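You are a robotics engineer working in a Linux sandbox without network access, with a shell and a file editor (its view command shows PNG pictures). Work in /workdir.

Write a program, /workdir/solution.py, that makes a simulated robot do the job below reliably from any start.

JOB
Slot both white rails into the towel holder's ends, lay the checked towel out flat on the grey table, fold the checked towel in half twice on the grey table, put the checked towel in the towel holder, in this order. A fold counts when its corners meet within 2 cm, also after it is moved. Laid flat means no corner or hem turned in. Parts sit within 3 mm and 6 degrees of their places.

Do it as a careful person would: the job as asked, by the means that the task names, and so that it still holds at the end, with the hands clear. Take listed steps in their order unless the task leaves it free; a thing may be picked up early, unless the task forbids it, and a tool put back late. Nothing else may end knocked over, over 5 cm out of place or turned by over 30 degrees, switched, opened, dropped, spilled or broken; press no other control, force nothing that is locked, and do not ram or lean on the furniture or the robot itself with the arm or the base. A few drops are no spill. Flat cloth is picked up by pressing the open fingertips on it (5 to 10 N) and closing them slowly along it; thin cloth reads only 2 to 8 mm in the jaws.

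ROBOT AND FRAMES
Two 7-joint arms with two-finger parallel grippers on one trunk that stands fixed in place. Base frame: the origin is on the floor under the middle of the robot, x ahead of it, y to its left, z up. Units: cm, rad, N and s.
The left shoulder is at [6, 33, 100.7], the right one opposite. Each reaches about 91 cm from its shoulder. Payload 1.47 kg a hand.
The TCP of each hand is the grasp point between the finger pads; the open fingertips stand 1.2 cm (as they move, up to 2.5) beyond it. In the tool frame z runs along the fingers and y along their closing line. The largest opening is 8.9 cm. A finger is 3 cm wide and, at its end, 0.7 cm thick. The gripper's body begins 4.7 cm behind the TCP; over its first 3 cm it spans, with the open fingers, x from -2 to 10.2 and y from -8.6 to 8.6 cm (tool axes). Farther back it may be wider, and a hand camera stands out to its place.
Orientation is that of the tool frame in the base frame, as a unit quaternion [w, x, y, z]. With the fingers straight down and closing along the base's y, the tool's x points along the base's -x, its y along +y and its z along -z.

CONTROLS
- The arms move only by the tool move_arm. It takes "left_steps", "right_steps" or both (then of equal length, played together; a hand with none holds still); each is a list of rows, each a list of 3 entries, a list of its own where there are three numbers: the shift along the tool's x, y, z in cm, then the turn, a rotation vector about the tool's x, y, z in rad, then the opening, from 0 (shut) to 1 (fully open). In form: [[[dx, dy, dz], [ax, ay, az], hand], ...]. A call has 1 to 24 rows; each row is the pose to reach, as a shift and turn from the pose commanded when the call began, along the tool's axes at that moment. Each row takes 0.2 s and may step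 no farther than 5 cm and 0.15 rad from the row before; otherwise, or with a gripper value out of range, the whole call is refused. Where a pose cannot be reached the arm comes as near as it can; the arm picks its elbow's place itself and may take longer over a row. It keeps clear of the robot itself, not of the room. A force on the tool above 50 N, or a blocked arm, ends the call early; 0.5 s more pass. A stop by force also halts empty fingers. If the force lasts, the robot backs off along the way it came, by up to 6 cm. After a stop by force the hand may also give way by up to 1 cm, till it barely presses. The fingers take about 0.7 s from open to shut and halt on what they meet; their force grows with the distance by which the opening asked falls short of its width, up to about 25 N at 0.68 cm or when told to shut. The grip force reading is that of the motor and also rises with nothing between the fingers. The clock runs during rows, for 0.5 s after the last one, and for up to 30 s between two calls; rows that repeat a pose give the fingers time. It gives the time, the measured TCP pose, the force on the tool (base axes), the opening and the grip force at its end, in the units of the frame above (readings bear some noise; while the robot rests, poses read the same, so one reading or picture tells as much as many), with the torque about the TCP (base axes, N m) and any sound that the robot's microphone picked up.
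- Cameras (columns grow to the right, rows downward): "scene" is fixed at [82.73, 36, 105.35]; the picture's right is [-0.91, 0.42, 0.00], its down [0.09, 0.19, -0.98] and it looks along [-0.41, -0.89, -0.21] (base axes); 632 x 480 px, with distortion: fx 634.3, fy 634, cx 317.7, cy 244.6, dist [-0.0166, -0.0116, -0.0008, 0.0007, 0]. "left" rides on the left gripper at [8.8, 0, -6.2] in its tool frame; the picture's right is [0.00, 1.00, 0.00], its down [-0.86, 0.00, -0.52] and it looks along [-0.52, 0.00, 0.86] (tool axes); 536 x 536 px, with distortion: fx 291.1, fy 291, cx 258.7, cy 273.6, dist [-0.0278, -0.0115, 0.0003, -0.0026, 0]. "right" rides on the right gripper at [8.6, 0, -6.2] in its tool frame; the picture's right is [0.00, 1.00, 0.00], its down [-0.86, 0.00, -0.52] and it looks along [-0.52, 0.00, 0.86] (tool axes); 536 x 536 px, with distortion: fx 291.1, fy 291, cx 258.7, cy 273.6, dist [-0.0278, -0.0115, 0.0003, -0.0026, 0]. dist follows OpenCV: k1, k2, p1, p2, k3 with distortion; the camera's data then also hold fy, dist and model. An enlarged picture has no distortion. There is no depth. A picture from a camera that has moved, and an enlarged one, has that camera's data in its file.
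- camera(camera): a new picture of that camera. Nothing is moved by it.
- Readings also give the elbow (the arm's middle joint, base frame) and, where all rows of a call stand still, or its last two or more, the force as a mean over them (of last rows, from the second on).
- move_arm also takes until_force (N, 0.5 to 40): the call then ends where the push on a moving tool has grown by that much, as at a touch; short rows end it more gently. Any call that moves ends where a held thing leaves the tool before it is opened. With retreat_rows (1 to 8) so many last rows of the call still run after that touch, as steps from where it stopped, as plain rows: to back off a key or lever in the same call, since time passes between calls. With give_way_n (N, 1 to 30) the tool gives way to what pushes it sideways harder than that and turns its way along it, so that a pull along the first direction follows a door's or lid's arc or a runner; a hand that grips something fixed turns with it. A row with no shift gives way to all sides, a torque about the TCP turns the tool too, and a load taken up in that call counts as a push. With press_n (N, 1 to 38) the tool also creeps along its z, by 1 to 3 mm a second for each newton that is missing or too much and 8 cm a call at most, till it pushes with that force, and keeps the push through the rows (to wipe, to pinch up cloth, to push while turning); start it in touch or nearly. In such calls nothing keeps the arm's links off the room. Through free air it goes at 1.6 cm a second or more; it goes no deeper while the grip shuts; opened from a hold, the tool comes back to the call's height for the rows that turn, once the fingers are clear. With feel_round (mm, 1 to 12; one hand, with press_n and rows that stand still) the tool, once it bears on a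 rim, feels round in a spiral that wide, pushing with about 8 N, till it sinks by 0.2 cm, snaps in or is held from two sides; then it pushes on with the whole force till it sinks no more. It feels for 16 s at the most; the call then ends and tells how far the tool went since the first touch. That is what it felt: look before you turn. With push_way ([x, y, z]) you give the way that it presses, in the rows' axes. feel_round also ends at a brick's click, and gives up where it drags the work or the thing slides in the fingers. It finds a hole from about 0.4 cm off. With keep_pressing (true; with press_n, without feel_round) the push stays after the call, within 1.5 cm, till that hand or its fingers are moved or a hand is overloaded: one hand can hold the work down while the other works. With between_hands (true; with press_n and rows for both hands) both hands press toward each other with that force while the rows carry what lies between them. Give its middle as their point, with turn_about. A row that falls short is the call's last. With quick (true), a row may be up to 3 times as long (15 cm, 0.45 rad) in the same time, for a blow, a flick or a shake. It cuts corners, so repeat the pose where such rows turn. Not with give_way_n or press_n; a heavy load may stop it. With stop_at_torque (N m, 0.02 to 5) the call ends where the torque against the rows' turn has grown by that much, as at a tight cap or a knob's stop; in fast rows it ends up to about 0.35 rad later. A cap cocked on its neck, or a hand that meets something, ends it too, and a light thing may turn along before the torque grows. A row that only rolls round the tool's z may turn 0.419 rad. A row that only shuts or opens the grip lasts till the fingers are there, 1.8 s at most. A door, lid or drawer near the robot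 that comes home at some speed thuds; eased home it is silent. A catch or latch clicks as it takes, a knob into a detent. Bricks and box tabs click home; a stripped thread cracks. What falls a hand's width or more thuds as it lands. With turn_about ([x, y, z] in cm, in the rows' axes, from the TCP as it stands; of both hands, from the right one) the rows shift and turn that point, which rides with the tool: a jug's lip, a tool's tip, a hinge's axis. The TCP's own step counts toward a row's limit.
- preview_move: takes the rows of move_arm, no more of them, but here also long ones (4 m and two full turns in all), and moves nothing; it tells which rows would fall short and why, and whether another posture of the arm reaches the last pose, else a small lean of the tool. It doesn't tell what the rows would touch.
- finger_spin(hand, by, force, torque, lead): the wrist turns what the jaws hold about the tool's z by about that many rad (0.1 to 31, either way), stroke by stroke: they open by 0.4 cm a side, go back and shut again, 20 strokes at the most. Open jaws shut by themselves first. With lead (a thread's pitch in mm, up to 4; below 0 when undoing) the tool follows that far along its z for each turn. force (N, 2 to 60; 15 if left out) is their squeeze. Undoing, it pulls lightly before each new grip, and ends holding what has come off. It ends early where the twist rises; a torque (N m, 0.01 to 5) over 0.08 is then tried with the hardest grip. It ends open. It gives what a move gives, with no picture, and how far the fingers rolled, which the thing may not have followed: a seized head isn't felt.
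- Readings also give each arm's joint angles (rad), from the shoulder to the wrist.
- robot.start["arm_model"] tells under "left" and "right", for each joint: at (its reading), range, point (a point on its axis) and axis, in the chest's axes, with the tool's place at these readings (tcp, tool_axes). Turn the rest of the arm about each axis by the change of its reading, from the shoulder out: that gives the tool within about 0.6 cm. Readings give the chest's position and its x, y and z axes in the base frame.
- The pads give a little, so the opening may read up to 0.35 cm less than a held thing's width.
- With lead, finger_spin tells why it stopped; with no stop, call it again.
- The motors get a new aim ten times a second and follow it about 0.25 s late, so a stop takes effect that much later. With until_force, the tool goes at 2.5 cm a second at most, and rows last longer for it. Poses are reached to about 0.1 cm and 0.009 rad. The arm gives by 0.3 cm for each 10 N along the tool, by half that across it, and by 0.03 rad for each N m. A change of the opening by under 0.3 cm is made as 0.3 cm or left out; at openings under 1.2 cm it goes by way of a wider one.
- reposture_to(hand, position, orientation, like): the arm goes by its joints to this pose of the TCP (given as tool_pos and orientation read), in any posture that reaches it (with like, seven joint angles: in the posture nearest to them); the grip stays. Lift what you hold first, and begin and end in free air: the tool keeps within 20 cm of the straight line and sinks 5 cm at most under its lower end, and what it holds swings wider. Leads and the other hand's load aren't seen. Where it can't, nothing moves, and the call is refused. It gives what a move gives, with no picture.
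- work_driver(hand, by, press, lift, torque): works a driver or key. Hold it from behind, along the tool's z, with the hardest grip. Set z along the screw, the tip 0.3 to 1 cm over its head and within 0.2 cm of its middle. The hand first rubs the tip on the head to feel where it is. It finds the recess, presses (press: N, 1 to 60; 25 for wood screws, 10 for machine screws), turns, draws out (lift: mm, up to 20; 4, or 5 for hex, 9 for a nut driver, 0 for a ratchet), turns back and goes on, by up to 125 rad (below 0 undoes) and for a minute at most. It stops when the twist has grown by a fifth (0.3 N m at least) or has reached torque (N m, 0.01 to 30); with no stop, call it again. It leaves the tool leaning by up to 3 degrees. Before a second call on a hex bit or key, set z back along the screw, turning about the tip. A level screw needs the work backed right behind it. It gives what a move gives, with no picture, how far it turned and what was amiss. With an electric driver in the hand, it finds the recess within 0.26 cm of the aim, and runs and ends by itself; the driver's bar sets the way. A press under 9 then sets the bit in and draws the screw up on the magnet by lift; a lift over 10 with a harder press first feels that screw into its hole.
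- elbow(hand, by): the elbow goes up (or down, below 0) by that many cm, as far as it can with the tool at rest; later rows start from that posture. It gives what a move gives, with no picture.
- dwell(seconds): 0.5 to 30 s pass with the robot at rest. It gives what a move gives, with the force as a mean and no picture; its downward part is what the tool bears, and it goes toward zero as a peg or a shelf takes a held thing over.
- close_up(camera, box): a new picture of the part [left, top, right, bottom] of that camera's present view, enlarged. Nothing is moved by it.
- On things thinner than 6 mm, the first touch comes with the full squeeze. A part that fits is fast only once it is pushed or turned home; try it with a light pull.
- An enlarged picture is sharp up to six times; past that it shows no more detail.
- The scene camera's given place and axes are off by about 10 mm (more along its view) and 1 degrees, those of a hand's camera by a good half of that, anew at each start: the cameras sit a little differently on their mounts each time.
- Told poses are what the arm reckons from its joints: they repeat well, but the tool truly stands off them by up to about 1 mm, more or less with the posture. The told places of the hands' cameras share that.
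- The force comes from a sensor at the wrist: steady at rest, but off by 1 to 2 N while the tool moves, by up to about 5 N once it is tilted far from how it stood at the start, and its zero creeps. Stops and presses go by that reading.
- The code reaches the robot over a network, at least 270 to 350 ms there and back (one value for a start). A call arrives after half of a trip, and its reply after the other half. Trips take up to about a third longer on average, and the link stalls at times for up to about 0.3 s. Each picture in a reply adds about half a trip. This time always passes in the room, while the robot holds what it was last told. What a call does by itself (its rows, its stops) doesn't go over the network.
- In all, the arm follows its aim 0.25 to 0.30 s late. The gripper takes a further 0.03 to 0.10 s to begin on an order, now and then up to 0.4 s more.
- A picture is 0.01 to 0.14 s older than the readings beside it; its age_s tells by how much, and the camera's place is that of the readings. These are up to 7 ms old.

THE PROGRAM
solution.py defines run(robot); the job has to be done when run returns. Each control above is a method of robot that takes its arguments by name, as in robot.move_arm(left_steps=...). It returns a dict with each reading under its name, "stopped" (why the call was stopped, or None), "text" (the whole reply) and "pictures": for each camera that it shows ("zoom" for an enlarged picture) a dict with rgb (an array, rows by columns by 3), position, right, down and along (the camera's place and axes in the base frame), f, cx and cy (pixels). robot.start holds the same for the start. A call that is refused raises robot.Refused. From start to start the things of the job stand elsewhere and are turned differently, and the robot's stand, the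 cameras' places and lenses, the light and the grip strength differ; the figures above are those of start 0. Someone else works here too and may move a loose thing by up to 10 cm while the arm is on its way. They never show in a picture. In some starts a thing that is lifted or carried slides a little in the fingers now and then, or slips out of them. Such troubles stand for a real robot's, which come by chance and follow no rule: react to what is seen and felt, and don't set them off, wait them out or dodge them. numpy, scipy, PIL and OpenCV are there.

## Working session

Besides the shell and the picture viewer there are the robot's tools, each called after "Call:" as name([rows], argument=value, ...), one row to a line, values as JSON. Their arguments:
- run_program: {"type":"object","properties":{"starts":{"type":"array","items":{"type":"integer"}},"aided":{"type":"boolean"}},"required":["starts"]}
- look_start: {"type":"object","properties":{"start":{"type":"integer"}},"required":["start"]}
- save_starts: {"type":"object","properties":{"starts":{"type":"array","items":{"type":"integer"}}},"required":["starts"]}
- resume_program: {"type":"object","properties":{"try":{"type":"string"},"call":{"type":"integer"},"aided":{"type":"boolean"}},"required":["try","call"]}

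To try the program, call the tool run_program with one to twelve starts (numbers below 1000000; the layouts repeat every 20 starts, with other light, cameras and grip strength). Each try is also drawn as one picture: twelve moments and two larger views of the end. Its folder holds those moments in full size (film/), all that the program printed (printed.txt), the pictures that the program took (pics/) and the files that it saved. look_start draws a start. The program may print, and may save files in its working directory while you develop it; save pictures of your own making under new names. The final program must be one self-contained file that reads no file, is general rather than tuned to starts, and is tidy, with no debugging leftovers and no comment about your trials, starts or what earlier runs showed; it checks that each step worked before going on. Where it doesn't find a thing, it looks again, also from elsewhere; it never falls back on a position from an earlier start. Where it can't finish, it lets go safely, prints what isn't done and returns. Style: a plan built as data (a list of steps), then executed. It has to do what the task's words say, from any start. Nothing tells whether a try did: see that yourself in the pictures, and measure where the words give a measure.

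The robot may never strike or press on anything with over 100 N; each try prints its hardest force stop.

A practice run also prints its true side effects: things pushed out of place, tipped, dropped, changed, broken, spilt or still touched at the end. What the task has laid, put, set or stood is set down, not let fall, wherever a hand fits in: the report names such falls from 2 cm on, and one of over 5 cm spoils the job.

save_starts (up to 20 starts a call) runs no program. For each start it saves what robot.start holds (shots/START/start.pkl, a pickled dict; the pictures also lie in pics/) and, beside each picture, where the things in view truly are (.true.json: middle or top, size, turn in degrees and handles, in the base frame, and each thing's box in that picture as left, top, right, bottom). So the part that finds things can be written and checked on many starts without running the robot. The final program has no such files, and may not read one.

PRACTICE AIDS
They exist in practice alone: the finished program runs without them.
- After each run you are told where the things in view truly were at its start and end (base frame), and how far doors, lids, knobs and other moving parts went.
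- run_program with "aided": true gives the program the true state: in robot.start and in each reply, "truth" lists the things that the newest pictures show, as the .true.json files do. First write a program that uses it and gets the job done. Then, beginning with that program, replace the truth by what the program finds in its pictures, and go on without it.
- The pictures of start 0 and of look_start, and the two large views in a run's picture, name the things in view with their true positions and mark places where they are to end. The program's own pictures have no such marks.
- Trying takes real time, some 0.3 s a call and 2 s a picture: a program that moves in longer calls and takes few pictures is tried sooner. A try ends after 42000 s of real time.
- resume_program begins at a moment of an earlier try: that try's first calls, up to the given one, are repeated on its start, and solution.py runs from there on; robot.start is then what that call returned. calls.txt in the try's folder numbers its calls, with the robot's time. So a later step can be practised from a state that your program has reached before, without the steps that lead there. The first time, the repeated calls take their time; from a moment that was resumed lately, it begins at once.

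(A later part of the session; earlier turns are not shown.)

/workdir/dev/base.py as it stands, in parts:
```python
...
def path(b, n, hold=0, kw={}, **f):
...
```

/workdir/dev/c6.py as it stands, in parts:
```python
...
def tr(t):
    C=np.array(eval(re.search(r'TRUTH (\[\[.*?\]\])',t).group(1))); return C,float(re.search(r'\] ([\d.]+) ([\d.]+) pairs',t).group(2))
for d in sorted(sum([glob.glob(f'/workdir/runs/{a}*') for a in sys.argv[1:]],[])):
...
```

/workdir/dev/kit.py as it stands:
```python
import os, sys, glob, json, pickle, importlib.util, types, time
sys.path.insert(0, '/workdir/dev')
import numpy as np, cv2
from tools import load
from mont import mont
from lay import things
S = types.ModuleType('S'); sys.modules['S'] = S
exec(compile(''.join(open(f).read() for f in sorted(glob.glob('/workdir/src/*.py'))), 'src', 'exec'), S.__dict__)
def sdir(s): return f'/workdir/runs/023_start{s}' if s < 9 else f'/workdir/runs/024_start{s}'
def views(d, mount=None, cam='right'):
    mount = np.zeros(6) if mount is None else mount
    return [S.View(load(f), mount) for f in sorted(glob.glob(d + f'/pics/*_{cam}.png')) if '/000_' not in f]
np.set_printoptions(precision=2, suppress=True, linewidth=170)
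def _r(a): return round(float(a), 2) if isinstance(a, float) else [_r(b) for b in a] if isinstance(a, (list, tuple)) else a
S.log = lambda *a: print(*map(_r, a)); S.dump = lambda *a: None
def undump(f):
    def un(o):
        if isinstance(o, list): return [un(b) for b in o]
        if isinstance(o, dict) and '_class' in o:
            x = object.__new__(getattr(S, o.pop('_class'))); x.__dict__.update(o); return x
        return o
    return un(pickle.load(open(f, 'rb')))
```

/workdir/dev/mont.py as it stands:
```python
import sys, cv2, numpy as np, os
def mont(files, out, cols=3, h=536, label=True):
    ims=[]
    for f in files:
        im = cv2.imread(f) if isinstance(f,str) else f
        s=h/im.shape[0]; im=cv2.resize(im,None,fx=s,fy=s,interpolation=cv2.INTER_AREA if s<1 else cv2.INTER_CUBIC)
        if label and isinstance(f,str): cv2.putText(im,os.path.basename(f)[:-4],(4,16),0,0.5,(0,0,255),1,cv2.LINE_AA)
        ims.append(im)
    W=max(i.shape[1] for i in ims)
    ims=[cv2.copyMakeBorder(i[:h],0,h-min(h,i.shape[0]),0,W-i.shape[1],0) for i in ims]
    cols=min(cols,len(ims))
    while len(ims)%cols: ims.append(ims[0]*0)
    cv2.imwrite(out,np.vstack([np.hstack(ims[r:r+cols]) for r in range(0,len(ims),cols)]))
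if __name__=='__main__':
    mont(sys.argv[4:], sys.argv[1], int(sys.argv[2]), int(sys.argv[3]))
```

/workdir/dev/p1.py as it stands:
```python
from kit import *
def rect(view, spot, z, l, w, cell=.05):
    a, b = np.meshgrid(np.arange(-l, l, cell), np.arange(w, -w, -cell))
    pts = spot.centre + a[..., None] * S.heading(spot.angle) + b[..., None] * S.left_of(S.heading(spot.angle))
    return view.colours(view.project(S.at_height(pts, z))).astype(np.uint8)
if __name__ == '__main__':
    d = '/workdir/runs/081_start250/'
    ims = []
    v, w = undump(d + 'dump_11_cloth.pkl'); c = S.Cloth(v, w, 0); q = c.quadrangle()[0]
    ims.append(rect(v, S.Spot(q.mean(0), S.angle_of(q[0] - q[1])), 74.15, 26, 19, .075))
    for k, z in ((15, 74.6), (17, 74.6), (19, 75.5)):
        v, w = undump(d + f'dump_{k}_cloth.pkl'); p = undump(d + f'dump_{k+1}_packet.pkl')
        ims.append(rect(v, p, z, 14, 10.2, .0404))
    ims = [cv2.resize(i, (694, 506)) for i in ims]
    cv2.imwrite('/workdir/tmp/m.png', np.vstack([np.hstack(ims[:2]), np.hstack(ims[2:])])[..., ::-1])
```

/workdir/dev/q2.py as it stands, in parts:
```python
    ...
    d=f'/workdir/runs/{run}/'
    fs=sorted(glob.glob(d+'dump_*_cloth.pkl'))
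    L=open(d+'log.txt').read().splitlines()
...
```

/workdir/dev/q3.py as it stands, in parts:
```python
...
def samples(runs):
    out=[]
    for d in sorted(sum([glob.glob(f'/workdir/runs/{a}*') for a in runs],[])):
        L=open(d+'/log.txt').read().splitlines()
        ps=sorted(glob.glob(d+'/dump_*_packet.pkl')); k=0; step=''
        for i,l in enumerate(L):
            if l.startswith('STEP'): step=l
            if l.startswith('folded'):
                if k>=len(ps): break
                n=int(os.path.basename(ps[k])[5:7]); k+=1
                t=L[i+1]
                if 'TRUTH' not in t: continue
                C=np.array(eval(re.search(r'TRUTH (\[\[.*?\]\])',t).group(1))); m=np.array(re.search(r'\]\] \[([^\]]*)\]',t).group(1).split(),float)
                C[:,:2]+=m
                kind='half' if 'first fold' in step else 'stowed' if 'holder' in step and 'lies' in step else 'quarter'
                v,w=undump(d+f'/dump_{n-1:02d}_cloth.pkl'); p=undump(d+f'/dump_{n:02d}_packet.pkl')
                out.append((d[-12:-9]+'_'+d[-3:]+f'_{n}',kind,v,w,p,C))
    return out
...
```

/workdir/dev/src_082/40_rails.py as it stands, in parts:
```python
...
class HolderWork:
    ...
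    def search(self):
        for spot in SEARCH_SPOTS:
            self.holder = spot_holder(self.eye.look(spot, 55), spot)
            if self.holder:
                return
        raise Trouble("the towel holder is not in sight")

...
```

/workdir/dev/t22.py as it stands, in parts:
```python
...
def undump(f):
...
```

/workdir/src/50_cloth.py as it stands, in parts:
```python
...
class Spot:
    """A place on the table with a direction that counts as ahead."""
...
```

```bash
cd /workdir; for r in runs/081_* runs/082_*; do echo ${r: -3} $(grep -E "^STEP|^TROUBLE" $r/log.txt | awk '/^STEP/{s=$0; t=$NF} /^TROUBLE/{m=$0; sub(/TROUBLE [A-Za-z]*\(./,"",m); printf "[%s %s] ", t, substr(m,1,34)} END{printf "END %s", substr(s,6)}'); done
```

```text
240 [271.2 the towel's far hem does not lie o] [419.6 no corner lies next to the held on] [488.2 the towel does not hang from a cor] [618.3 no corner lies next to the held on] END take it by a hem 618.3
241 [190.8 no corner lies next to the held on] [289.2 the left hand had no true corner')] [465.6 no corner lies next to the held on] END lay it down by that hem 654.1
242 [465.9 the jaws do not catch the lower la] [502.9 the towel's corners do not meet")] [516.1 the towel's far hem does not lie o] [555.7 the left hand had no true corner')] END take the opposite corner 555.7
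243 [567.4 the towel's corners do not meet")] END lay it down by that hem 767.0
244 [79.6 stopped in row 4 (right hand): the] [598.5 the towel's corners do not meet")] [701.1 no corner lies next to the held on] END take it by a hem 701.1
245 [485.4 the jaws do not catch the lower la] [529.0 the jaws do not catch the lower la] [569.4 the towel's far hem does not lie o] [611.8 the towel does not hang from a cor] END take the opposite corner 611.8
246 [33.9 stopped in row 18 (right hand): th] [252.9 no corner lies next to the held on] [513.0 the towel's far hem does not lie o] [619.2 stopped in row 3 (right hand): the] END take it by a hem 619.2
247 [775.9 the towel's corners do not meet")] [804.7 the towel's corners do not meet")] END see that the second fold meets 804.7
249 [271.5 the towel's far hem does not lie o] [579.5 the towel's far hem does not lie o] END lay it down by that hem 713.9
250 END take the hands clear 606.1
252 [35.6 the rail does not go into its slot] [135.9 the rail does not go into its slot] [240.5 the rail does not go into its slot] [340.0 the rail does not go into its slot] END lay it down by that hem 697.1
253 [407.2 stopped in row 1 (left hand): the ] [474.0 right hand out of reach, approache] [558.5 the towel does not hang from a cor] END take the opposite corner 558.5
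260 [536.1 the towel's corners do not meet")] [609.7 the towel does not hang from a cor] END take the opposite corner 609.7
261 [80.4 stopped in row 15 (right hand): th] [354.2 the towel's far hem does not lie o] END lay the towel flat 354.2
262 [503.6 the jaws do not catch the lower la] [546.9 the towel's corners do not meet")] END see that the first fold meets 546.9
263 [35.3 the rail and its slot could not be] [358.1 the towel does not come to lie fla] END lay the towel flat 358.1
264 [188.1 the corners in hand do not end one] [357.2 the corners in hand do not end one] [516.2 no corner lies next to the held on] END take it by a hem 516.2
265 [216.2 no corner lies next to the held on] [614.2 the jaws do not catch the lower la] [657.4 the towel's corners do not meet")] END see that the first fold meets 657.4
266 [79.5 stopped in row 17 (right hand): th] [597.7 the towel's corners do not meet")] END see that the second fold meets 597.7
267 [592.1 the towel's corners do not meet")] END see that it lies folded in the holder 592.1
268 [203.7 the corners in hand do not end one] [477.2 the towel could not be brought int] END lay the towel flat 477.2
272 [216.8 no corner lies next to the held on] [756.6 move_arm was refused: row 1 steps ] [789.0 move_arm was refused: row 1 steps ] END take the hands clear 852.3
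273 [222.9 no corner lies next to the held on] [342.2 stopped in row 19 (left hand): the] [742.6 the towel's corners do not meet")] END see that the second fold meets 742.6
274 [198.4 the corners in hand do not end one] [353.4 the corners in hand do not end one] END lay it down by that hem 576.2
```

```bash
cd /workdir/dev; cat > q6.py <<'E'
"""flap pictures of the attempts that found no next corner"""
from p1 import *
import sys,re
from mont import mont
ims=[]
for d in sorted(sum([glob.glob(f'/workdir/runs/{a}*/') for a in sys.argv[1:]],[])):
    fs=sorted(glob.glob(d+'dump_*_cloth.pkl'))
    L=open(d+'log.txt').read().splitlines()
    tr=[i for i,l in enumerate(L) if l.startswith('TROUBLE') and 'no corner lies' in l]
    for i in tr:
        j=max(k for k in range(i) if L[k].startswith('flaps'))
        t=L[j-1]
        C=np.array(eval(re.search(r'TRUTH (\[\[.*?\]\])',t).group(1))); m=np.array(re.search(r'\]\] \[([^\]]*)\]',t).group(1).split(),float); C[:,:2]+=m
        n=sum(1 for l in L[:j] if l.startswith('flaps'))
        # flap dumps: those whose camera is high and yawed
        cand=[]
        k=-1
        for q,l in enumerate(L[:j+1]):
            if l.startswith(('cloth','tail','flaps')): k+=1
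        best=None
        for f in fs[k:k+6]:
            v,w=undump(f)
            if abs(v.position[2]-112)<6 and np.linalg.norm(np.array(w)-m)<22: best=(v,w,f); break
        v,w,f=best or (*undump(fs[k]),fs[k])
        sp=S.Spot(m,0)
        im=rect(v,sp,74.2,24,30,.14)[...,::-1].copy()
        for q,c in enumerate(C):
            u=(int((c[0]-m[0]+24)/.14),int((30-(c[1]-m[1]))/.14)); cv2.circle(im,u,3,(0,0,255),1); cv2.putText(im,f'{q}:{c[2]}',u,0,.45,(255,0,0),1)
        cv2.putText(im,f'{d[-4:-1]} {os.path.basename(f)[5:7]}',(4,16),0,.6,(0,0,255),2); ims.append(im)
        print(d[-4:-1],L[j][:200])
mont(ims,'/workdir/tmp/m.png',5,430)
E
grep -n "def rect" -A12 p1.py; python3 q6.py 081 082
```

```text
2:def rect(view, spot, z, l, w, cell=.05):
3-    a, b = np.meshgrid(np.arange(-l, l, cell), np.arange(w, -w, -cell))
4-    pts = spot.centre + a[..., None] * S.heading(spot.angle) + b[..., None] * S.left_of(S.heading(spot.angle))
5-    return view.colours(view.project(S.at_height(pts, z))).astype(np.uint8)
6-if __name__ == '__main__':
7-    d = '/workdir/runs/081_start250/'
8-    ims = []
9-    v, w = undump(d + 'dump_11_cloth.pkl'); c = S.Cloth(v, w, 0); q = c.quadrangle()[0]
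10-    ims.append(rect(v, S.Spot(q.mean(0), S.angle_of(q[0] - q[1])), 74.15, 26, 19, .075))
11-    for k, z in ((15, 74.6), (17, 74.6), (19, 75.5)):
12-        v, w = undump(d + f'dump_{k}_cloth.pkl'); p = undump(d + f'dump_{k+1}_packet.pkl')
13-        ims.append(rect(v, p, z, 14, 10.2, .0404))
14-    ims = [cv2.resize(i, (694, 506)) for i in ims]Traceback (most recent call last):
  File "/workdir/dev/q6.py", line 23, in <module>
    if abs(v.position[2]-112)<6 and np.linalg.norm(np.array(w)-m)<22: best=(v,w,f); break
           ^^^^^^^^^^
AttributeError: 'View' object has no attribute 'position'
```

```bash
cd /workdir; cat src/20_view.py
```

```text
# ---------------------------------------------------------------- pictures

LENS = np.array([8.6, 0.0, -6.4])
CLEAR_TILT = 0.27
CLEAR_WAY = np.array([-math.sin(CLEAR_TILT), 0.0, math.cos(CLEAR_TILT)])


def tone(colours):
    red, green, blue = np.moveaxis(np.log(colours + 4.0), -1, 0)
    return np.stack([red - green, green - blue, green], axis=-1)


class View:
    """A picture of a hand camera. mount (a turn and a shift in the camera's axes) corrects its stated place."""

    def __init__(self, picture, mount, hand_open=True):
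        self.hand_open = hand_open
        self.rgb = np.asarray(picture["rgb"])
        self.mount = mount
        self.stated_place = np.array(picture["position"], float)
        self.stated_axes = np.array([picture["right"], picture["down"], picture["along"]], float).T
        self.focal = np.array([picture["f"], picture.get("fy", picture["f"])], float)
        self.middle = np.array([picture["cx"], picture["cy"]], float)
        self.dist = np.array(picture.get("dist", np.zeros(5)), float)
        tones = tone(self.rgb[:int(self.middle[1]):4, ::4].astype(np.float32)).reshape(-1, 3)
        pale = tones[(tones[:, 0] < 0.13) & (abs(tones[:, 1] - 0.1) < 0.17) & (tones[:, 2] > 4.4)]
        self.table_tone = np.median(pale if len(pale) else tones, axis=0)

    def pose(self, mount=None):
        mount = self.mount if mount is None else mount
        return (self.stated_place + self.stated_axes @ mount[3:],
                self.stated_axes @ Rotation.from_rotvec(mount[:3]).as_matrix())

    def project(self, points, mount=None):
        place, axes = self.pose(mount)
        local = (points - place) @ axes
        x, y = np.moveaxis(np.clip(local[..., :2] / np.maximum(local[..., 2:], 1e-3), -1.3, 1.3), -1, 0)
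        k1, k2, p1, p2, k3 = self.dist
        r2 = x * x + y * y
        scale = 1 + r2 * (k1 + r2 * (k2 + r2 * k3))
        bent = np.stack([x * scale + 2 * p1 * x * y + p2 * (r2 + 2 * x * x),
                         y * scale + p1 * (r2 + 2 * y * y) + 2 * p2 * x * y], axis=-1)
        return bent * self.focal + self.middle

    def clear(self, pixels):
        """Which pixels lie inside the picture and beside the hand."""
        height, width = self.rgb.shape[:2]
        x, y = np.moveaxis((pixels - self.middle) / self.focal, -1, 0)
        inside = (pixels > 2).all(-1) & (pixels[..., 0] < width - 3) & (pixels[..., 1] < height - 3)
        above, beside = (0.22, abs(x) < 0.27) if self.hand_open else (0.13, (abs(x) < 0.14) | (abs(x) > 0.42))
        return inside & ((y < above) | (beside & (y < 0.62)))

    def colours(self, pixels):
        pixels = pixels.astype(np.float32)
        return cv2.remap(self.rgb.astype(np.float32), pixels[..., 0], pixels[..., 1], cv2.INTER_LINEAR,
                         borderMode=cv2.BORDER_REPLICATE)

    def tones(self, points):
        """Redness, yellowness and lightness against the table at a grid of points, and which are in view."""
        pixels = self.project(points)
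        return tone(self.colours(pixels)) - self.table_tone, self.clear(pixels)


class Eye:
    """The right hand's camera."""

    def __init__(self, arms):
        self.arms = arms
        self.mount = np.zeros(6)

    def snap(self):
        picture = self.arms.call("camera", camera="right")["pictures"]["right"]
        return View(picture, self.mount, self.arms.width("right") > 8)

    @staticmethod
    def aim_at(target, distance, yaw):
        """A pose that has the target amid the clear part of the picture, as steeply as the arm can."""
        for slant in np.arange(0.0, 1.0, 0.05):
            lean = -CLEAR_TILT * heading(yaw) + slant * outward("right", target)
            axes = orientation(yaw, lean)
            pos = np.asarray(target) - axes @ (distance * CLEAR_WAY + LENS)
            if stretch("right", pos, axes) <= WRIST_RANGE:
                break
        return Aim(pos, yaw, FULL_GAP, lean)

    def look(self, target, distance, yaw=PI / 2):
        """A picture of the target, from as near to the chosen pose as the arm comes."""
        leg = {"right": self.aim_at(at_height(target, TABLE_Z), distance, yaw)}
        try:
            self.arms.go(leg, rest=1)
        except OutOfReach:
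            self.arms.park(["right"])
            with contextlib.suppress(OutOfReach):
                self.arms.go(leg, rest=1)
        return self.snap()


class Chart:
    """A square grid over the table, for pictures redrawn as if from straight above. Rows run along x."""

    def __init__(self, centre, half, cell):
        self.cell = cell
        self.origin = np.asarray(centre, float)[:2] - half
        self.size = int(2 * half / cell) + 1
        self.points = self.origin + cell * np.moveaxis(np.indices((self.size, self.size)), 0, -1)

    def draw(self, view, z=TABLE_Z):
        return view.tones(at_height(self.points, z))

    def place(self, pixels):
        """Table coordinates of OpenCV points."""
        return self.origin + self.cell * np.asarray(pixels, float)[..., ::-1]

    def pixel(self, points):
        return ((np.asarray(points, float)[..., :2] - self.origin) / self.cell)[..., ::-1]

    def disc(self, radius):
        size = 2 * max(1, round(radius / self.cell)) + 1
        return cv2.getStructuringElement(cv2.MORPH_ELLIPSE, (size, size))

    def tidy(self, mask, close, clean):
        """The mask with gaps up to one radius closed and specks up to the other removed."""
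        mask = cv2.morphologyEx(mask.astype(np.uint8), cv2.MORPH_CLOSE, self.disc(close))
        return cv2.morphologyEx(mask, cv2.MORPH_OPEN, self.disc(clean)) > 0

    def grown(self, mask, radius):
        return cv2.dilate(mask.astype(np.uint8), self.disc(radius)) > 0

    def patches(self, mask, least_area):
        """The connected parts of a mask, largest first."""
        labels, count = ndimage.label(mask)
        areas = np.bincount(labels.ravel(), minlength=count + 1)[1:] * self.cell**2
        return [labels == k + 1 for k in np.argsort(-areas) if areas[k] >= least_area]

    def box_round(self, mask):
        """Centre, direction of the long side, length and width of the least rectangle round a mask."""
        corners = cv2.boxPoints(cv2.minAreaRect(self.points[mask].astype(np.float32))).astype(float)
        short, long = sorted([corners[1] - corners[0], corners[2] - corners[1]], key=np.linalg.norm)
        return corners.mean(0), angle_of(long), np.linalg.norm(long), np.linalg.norm(short)

    def fill(self, polygon):
        mask = np.zeros((self.size, self.size), np.uint8)
        cv2.fillPoly(mask, [np.int32(np.round(self.pixel(polygon) * 16))], 1, shift=4)
        return mask > 0
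```

```bash
cd /workdir/dev; sed -i 's/v.position\[2\]/v.stated_place[2]/' q6.py; python3 q6.py 081 082 && echo OK
```

```text
240 flaps [[array([-6.4, -3. ]), 2.61], [array([-19.1, -12.9]), 2.65], [array([-7.4,  5.4]), 2.67], [array([-7.9, -9.7]), 5.83], [array([-19.5,  -2.8]), 8.22]]
240 flaps [[array([-2.1, -9.6]), 1.18], [array([-18.5, -12.7]), 3.2], [array([-6. , 12.3]), 3.34]]
241 flaps [[array([-0.6, -9.1]), 1.93], [array([-8.7, 13.7]), 2.49], [array([ 0.4, -1.2]), 2.69]]
241 flaps [[array([ 1.5, -1.3]), 0.52], [array([-19.1, -15. ]), 1.12], [array([-22.2, -12.8]), 2.19]]
244 flaps [[array([  0.8, -11.1]), 0.23], [array([-23.2,  10. ]), 2.02]]
246 flaps [[array([-3.7, -8. ]), 0.38], [array([-21.9, -16.3]), 2.97], [array([-23. ,  -3.4]), 8.98], [array([-6.2,  1.9]), 9.26]]
264 flaps [[array([ -3.6, -10.8]), 0.88], [array([-0.6, 15.4]), 2.65]]
265 flaps [[array([-4.5, -9.5]), 0.57], [array([-17.3, -16.8]), 1.38], [array([-7.6,  3.6]), 2.85], [array([-22.8, -11.6]), 3.25]]
272 flaps [[array([ 6.3, -6.2]), 0.47], [array([-1.3,  7. ]), 3.82]]
273 flaps [[array([-2.6, -8.6]), 0.49], [array([-0.1,  5.4]), 2.48], [array([-0.5, 12.2]), 2.74], [array([-18.2, -18.4]), 3.56], [array([-21.7, -12.9]), 3.98]]
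OK
```

View /workdir/tmp/m.png

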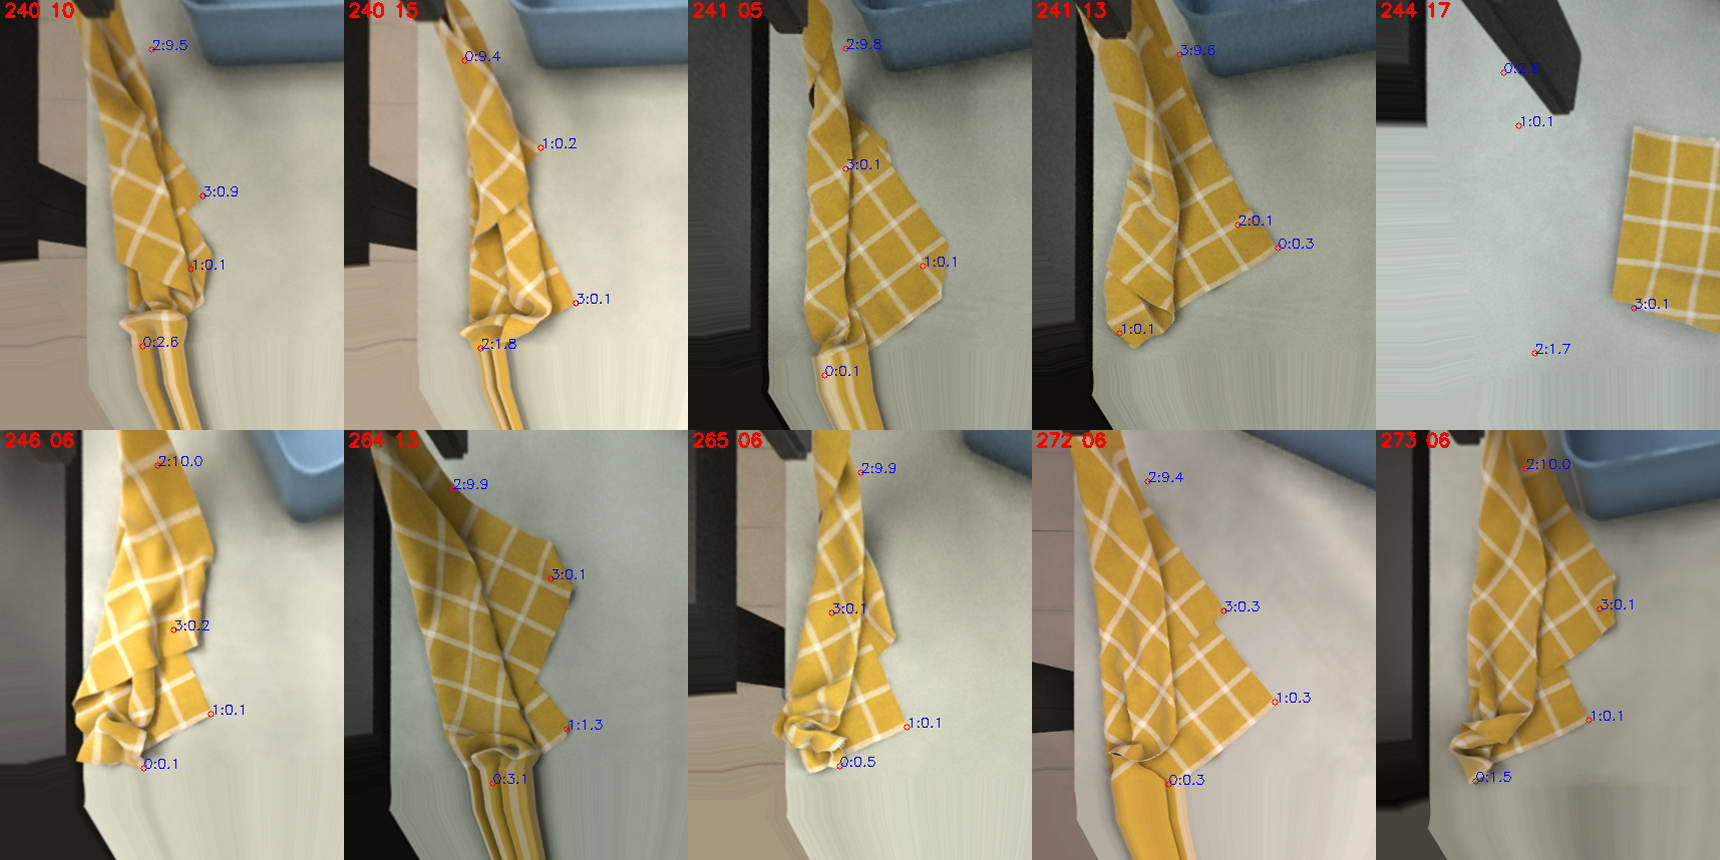

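```bash
cd /workdir; for r in runs/078_* runs/081_* runs/082_*; do echo ${r: -3} $(awk '/^STEP/{s=$0; if (s~/by a corner/) printf "| A:"; else if (s~/opposite/) printf "C:"; else if (s~/by a hem/) printf "B:"; else if (s~/by that hem/) printf "OK "} /^pinch/{ if (s~/corner|a hem/){ l=$0; sub(/.*\]\), 0/,"0",l); l=$0; match(l,/\]\), [0-9.]+/); printf "%s ", substr(l,RSTART+4,RLENGTH-4)}} /^tail/{printf "t%d ", $NF} /^taut/{printf "s%d ", $2}' $r/log.txt); done
```

```text
220 | A:0.24 C:t32 0.33 B:s51 0.0 0.39 s25 OK
221 | A:0.35 C:t36 0.38 B:s51 0.38 s29 OK
223 | A:0.36 C:t33 0.53 B:s51 0.6 s29 OK
227 | A:0.23 C:t37 0.0 t37 0.46 B:s51 0.27 s26 OK
228 | A:0.23 C:t34 0.49 B:s51 0.0 0.23 s21 OK
229 | A:0.27 C:t31 0.21 B:s51 0.23 s29 OK
230 | A:0.28 C:t36 0.31 B:s51 0.2 s29 OK
231 | A:0.47 C:t35 0.25 B:s51 0.65 s29 OK
233 | A:0.36 C:t31 0.48 B:s51 0.0 0.24 s25 OK
235 | A:0.36 C:t33 0.19 B:s51 | A:0.77 0.24 C:t36 0.31 B:s50 0.41 s23 OK
238 | A:0.39 C:t34 0.48 B:s51 0.45 s25 OK
239 | A:0.24 C:t34 0.53 B:s51 0.4 s25 OK
240 | A:0.51 C:t35 0.25 B:s51 0.36 s29 OK | A:0.25 C:t33 0.25 B:s51 | A:0.4 C:t15 | A:0.51 C:t25 0.44 B:s50
241 | A:0.53 C:t34 0.65 B:s51 | A:1.05 0.4 C:t22 0.87 t20 0.37 | A:0.31 C:t24 0.78 t24 0.53 B:s42 | A:0.15 0.37 C:t39 0.25 B:s51 0.31 s27 OK
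242 | A:0.42 C:t33 0.46 B:s51 0.46 s25 OK | A:0.65 C:t16 0.42
243 | A:0.25 C:t34 t34 0.4 B:s51 0.43 s29 OK | A:1.21 0.47 C:t30 0.53 B:s49 0.0 0.25 s30 OK
244 | A:0.31 C:t38 0.2 B:s51 0.17 s27 OK | A:0.39 C:t25 0.0 t25 0.39 B:s48
245 | A:0.37 C:t32 0.44 B:s51 0.0 0.3 s30 OK | A:0.63 C:t14
246 | A:0.36 C:t34 0.24 B:s51 | A:0.43 C:t23 0.89 t23 0.72 t22 1.08 B:s41 0.16 0.43 s26 OK | A:0.4 C:t36 0.68 t36 0.48 B:
247 | A:0.53 C:t35 0.0 t35 0.44 B:s51 0.23 s24 OK
249 | A:0.4 C:t32 0.6 B:s51 0.24 s29 OK | A:0.36 C:t36 0.44 B:s52 0.32 s27 OK | A:0.48 C:t27 0.24 B:s47 0.52 s21 OK
250 | A:0.32 C:t34 0.0 t32 0.4 B:s48 0.36 s25 OK
252 | A:0.49 C:t38 0.23 B:s52 0.23 s21 OK
253 | A:0.39 C:t28 0.0 t28 0.64 B:s51 0.64 s29 OK | A:0.39 C:t10 0.45 | A:0.53 C:t10
260 | A:0.39 C:t34 0.09 t33 0.51 B:s50 0.39 s27 OK | A:0.72 0.51 C:t14
261 | A:0.36 C:t32 0.36 B:s50 0.2 s25 OK
262 | A:0.34 C:t32 0.23 B:s52 0.3 s27 OK
263 | A:0.24 C:t33 0.12 t33 0.32 B:s51 0.32 s24 OK
264 | A:0.32 C:t33 0.24 B:s51 0.0 0.24 s22 | A:0.24 C:t29 0.2 B:s51 0.0 0.24 s22 | A:0.24 C:t34 0.24 B:s51
265 | A:0.44 C:t31 0.73 t34 0.44 B:s50 | A:0.21 C:t25 0.0 t27 0.36 B:s49 0.39 s27 OK
266 | A:0.26 C:t36 0.0 t36 0.45 B:s50 0.19 s27 OK
267 | A:0.54 C:t40 0.17 B:s51 0.48 s25 OK
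268 | A:0.36 C:t35 0.48 B:s51 0.0 0.28 s21 | A:0.28 C:t33 0.32 B:s51 0.32 s25 OK
272 | A:0.24 C:t35 0.79 t35 0.2 B:s49 | A:0.64 C:t26 0.15 t27 0.0 t27 0.33 B:s48 0.2 s28 OK
273 | A:0.5 C:t29 0.68 t29 0.32 B:s51 | A:0.0 0.11 C:| A:0.29 C:t30 0.25 B:s51 0.43 s27 OK
274 | A:0.4 C:t36 0.29 B:s52 0.29 s21 | A:0.23 C:t34 0.36 B:s51 0.0 0.29 s23 | A:0.52 C:t32 0.29 B:s51 0.29 s27 OK
```

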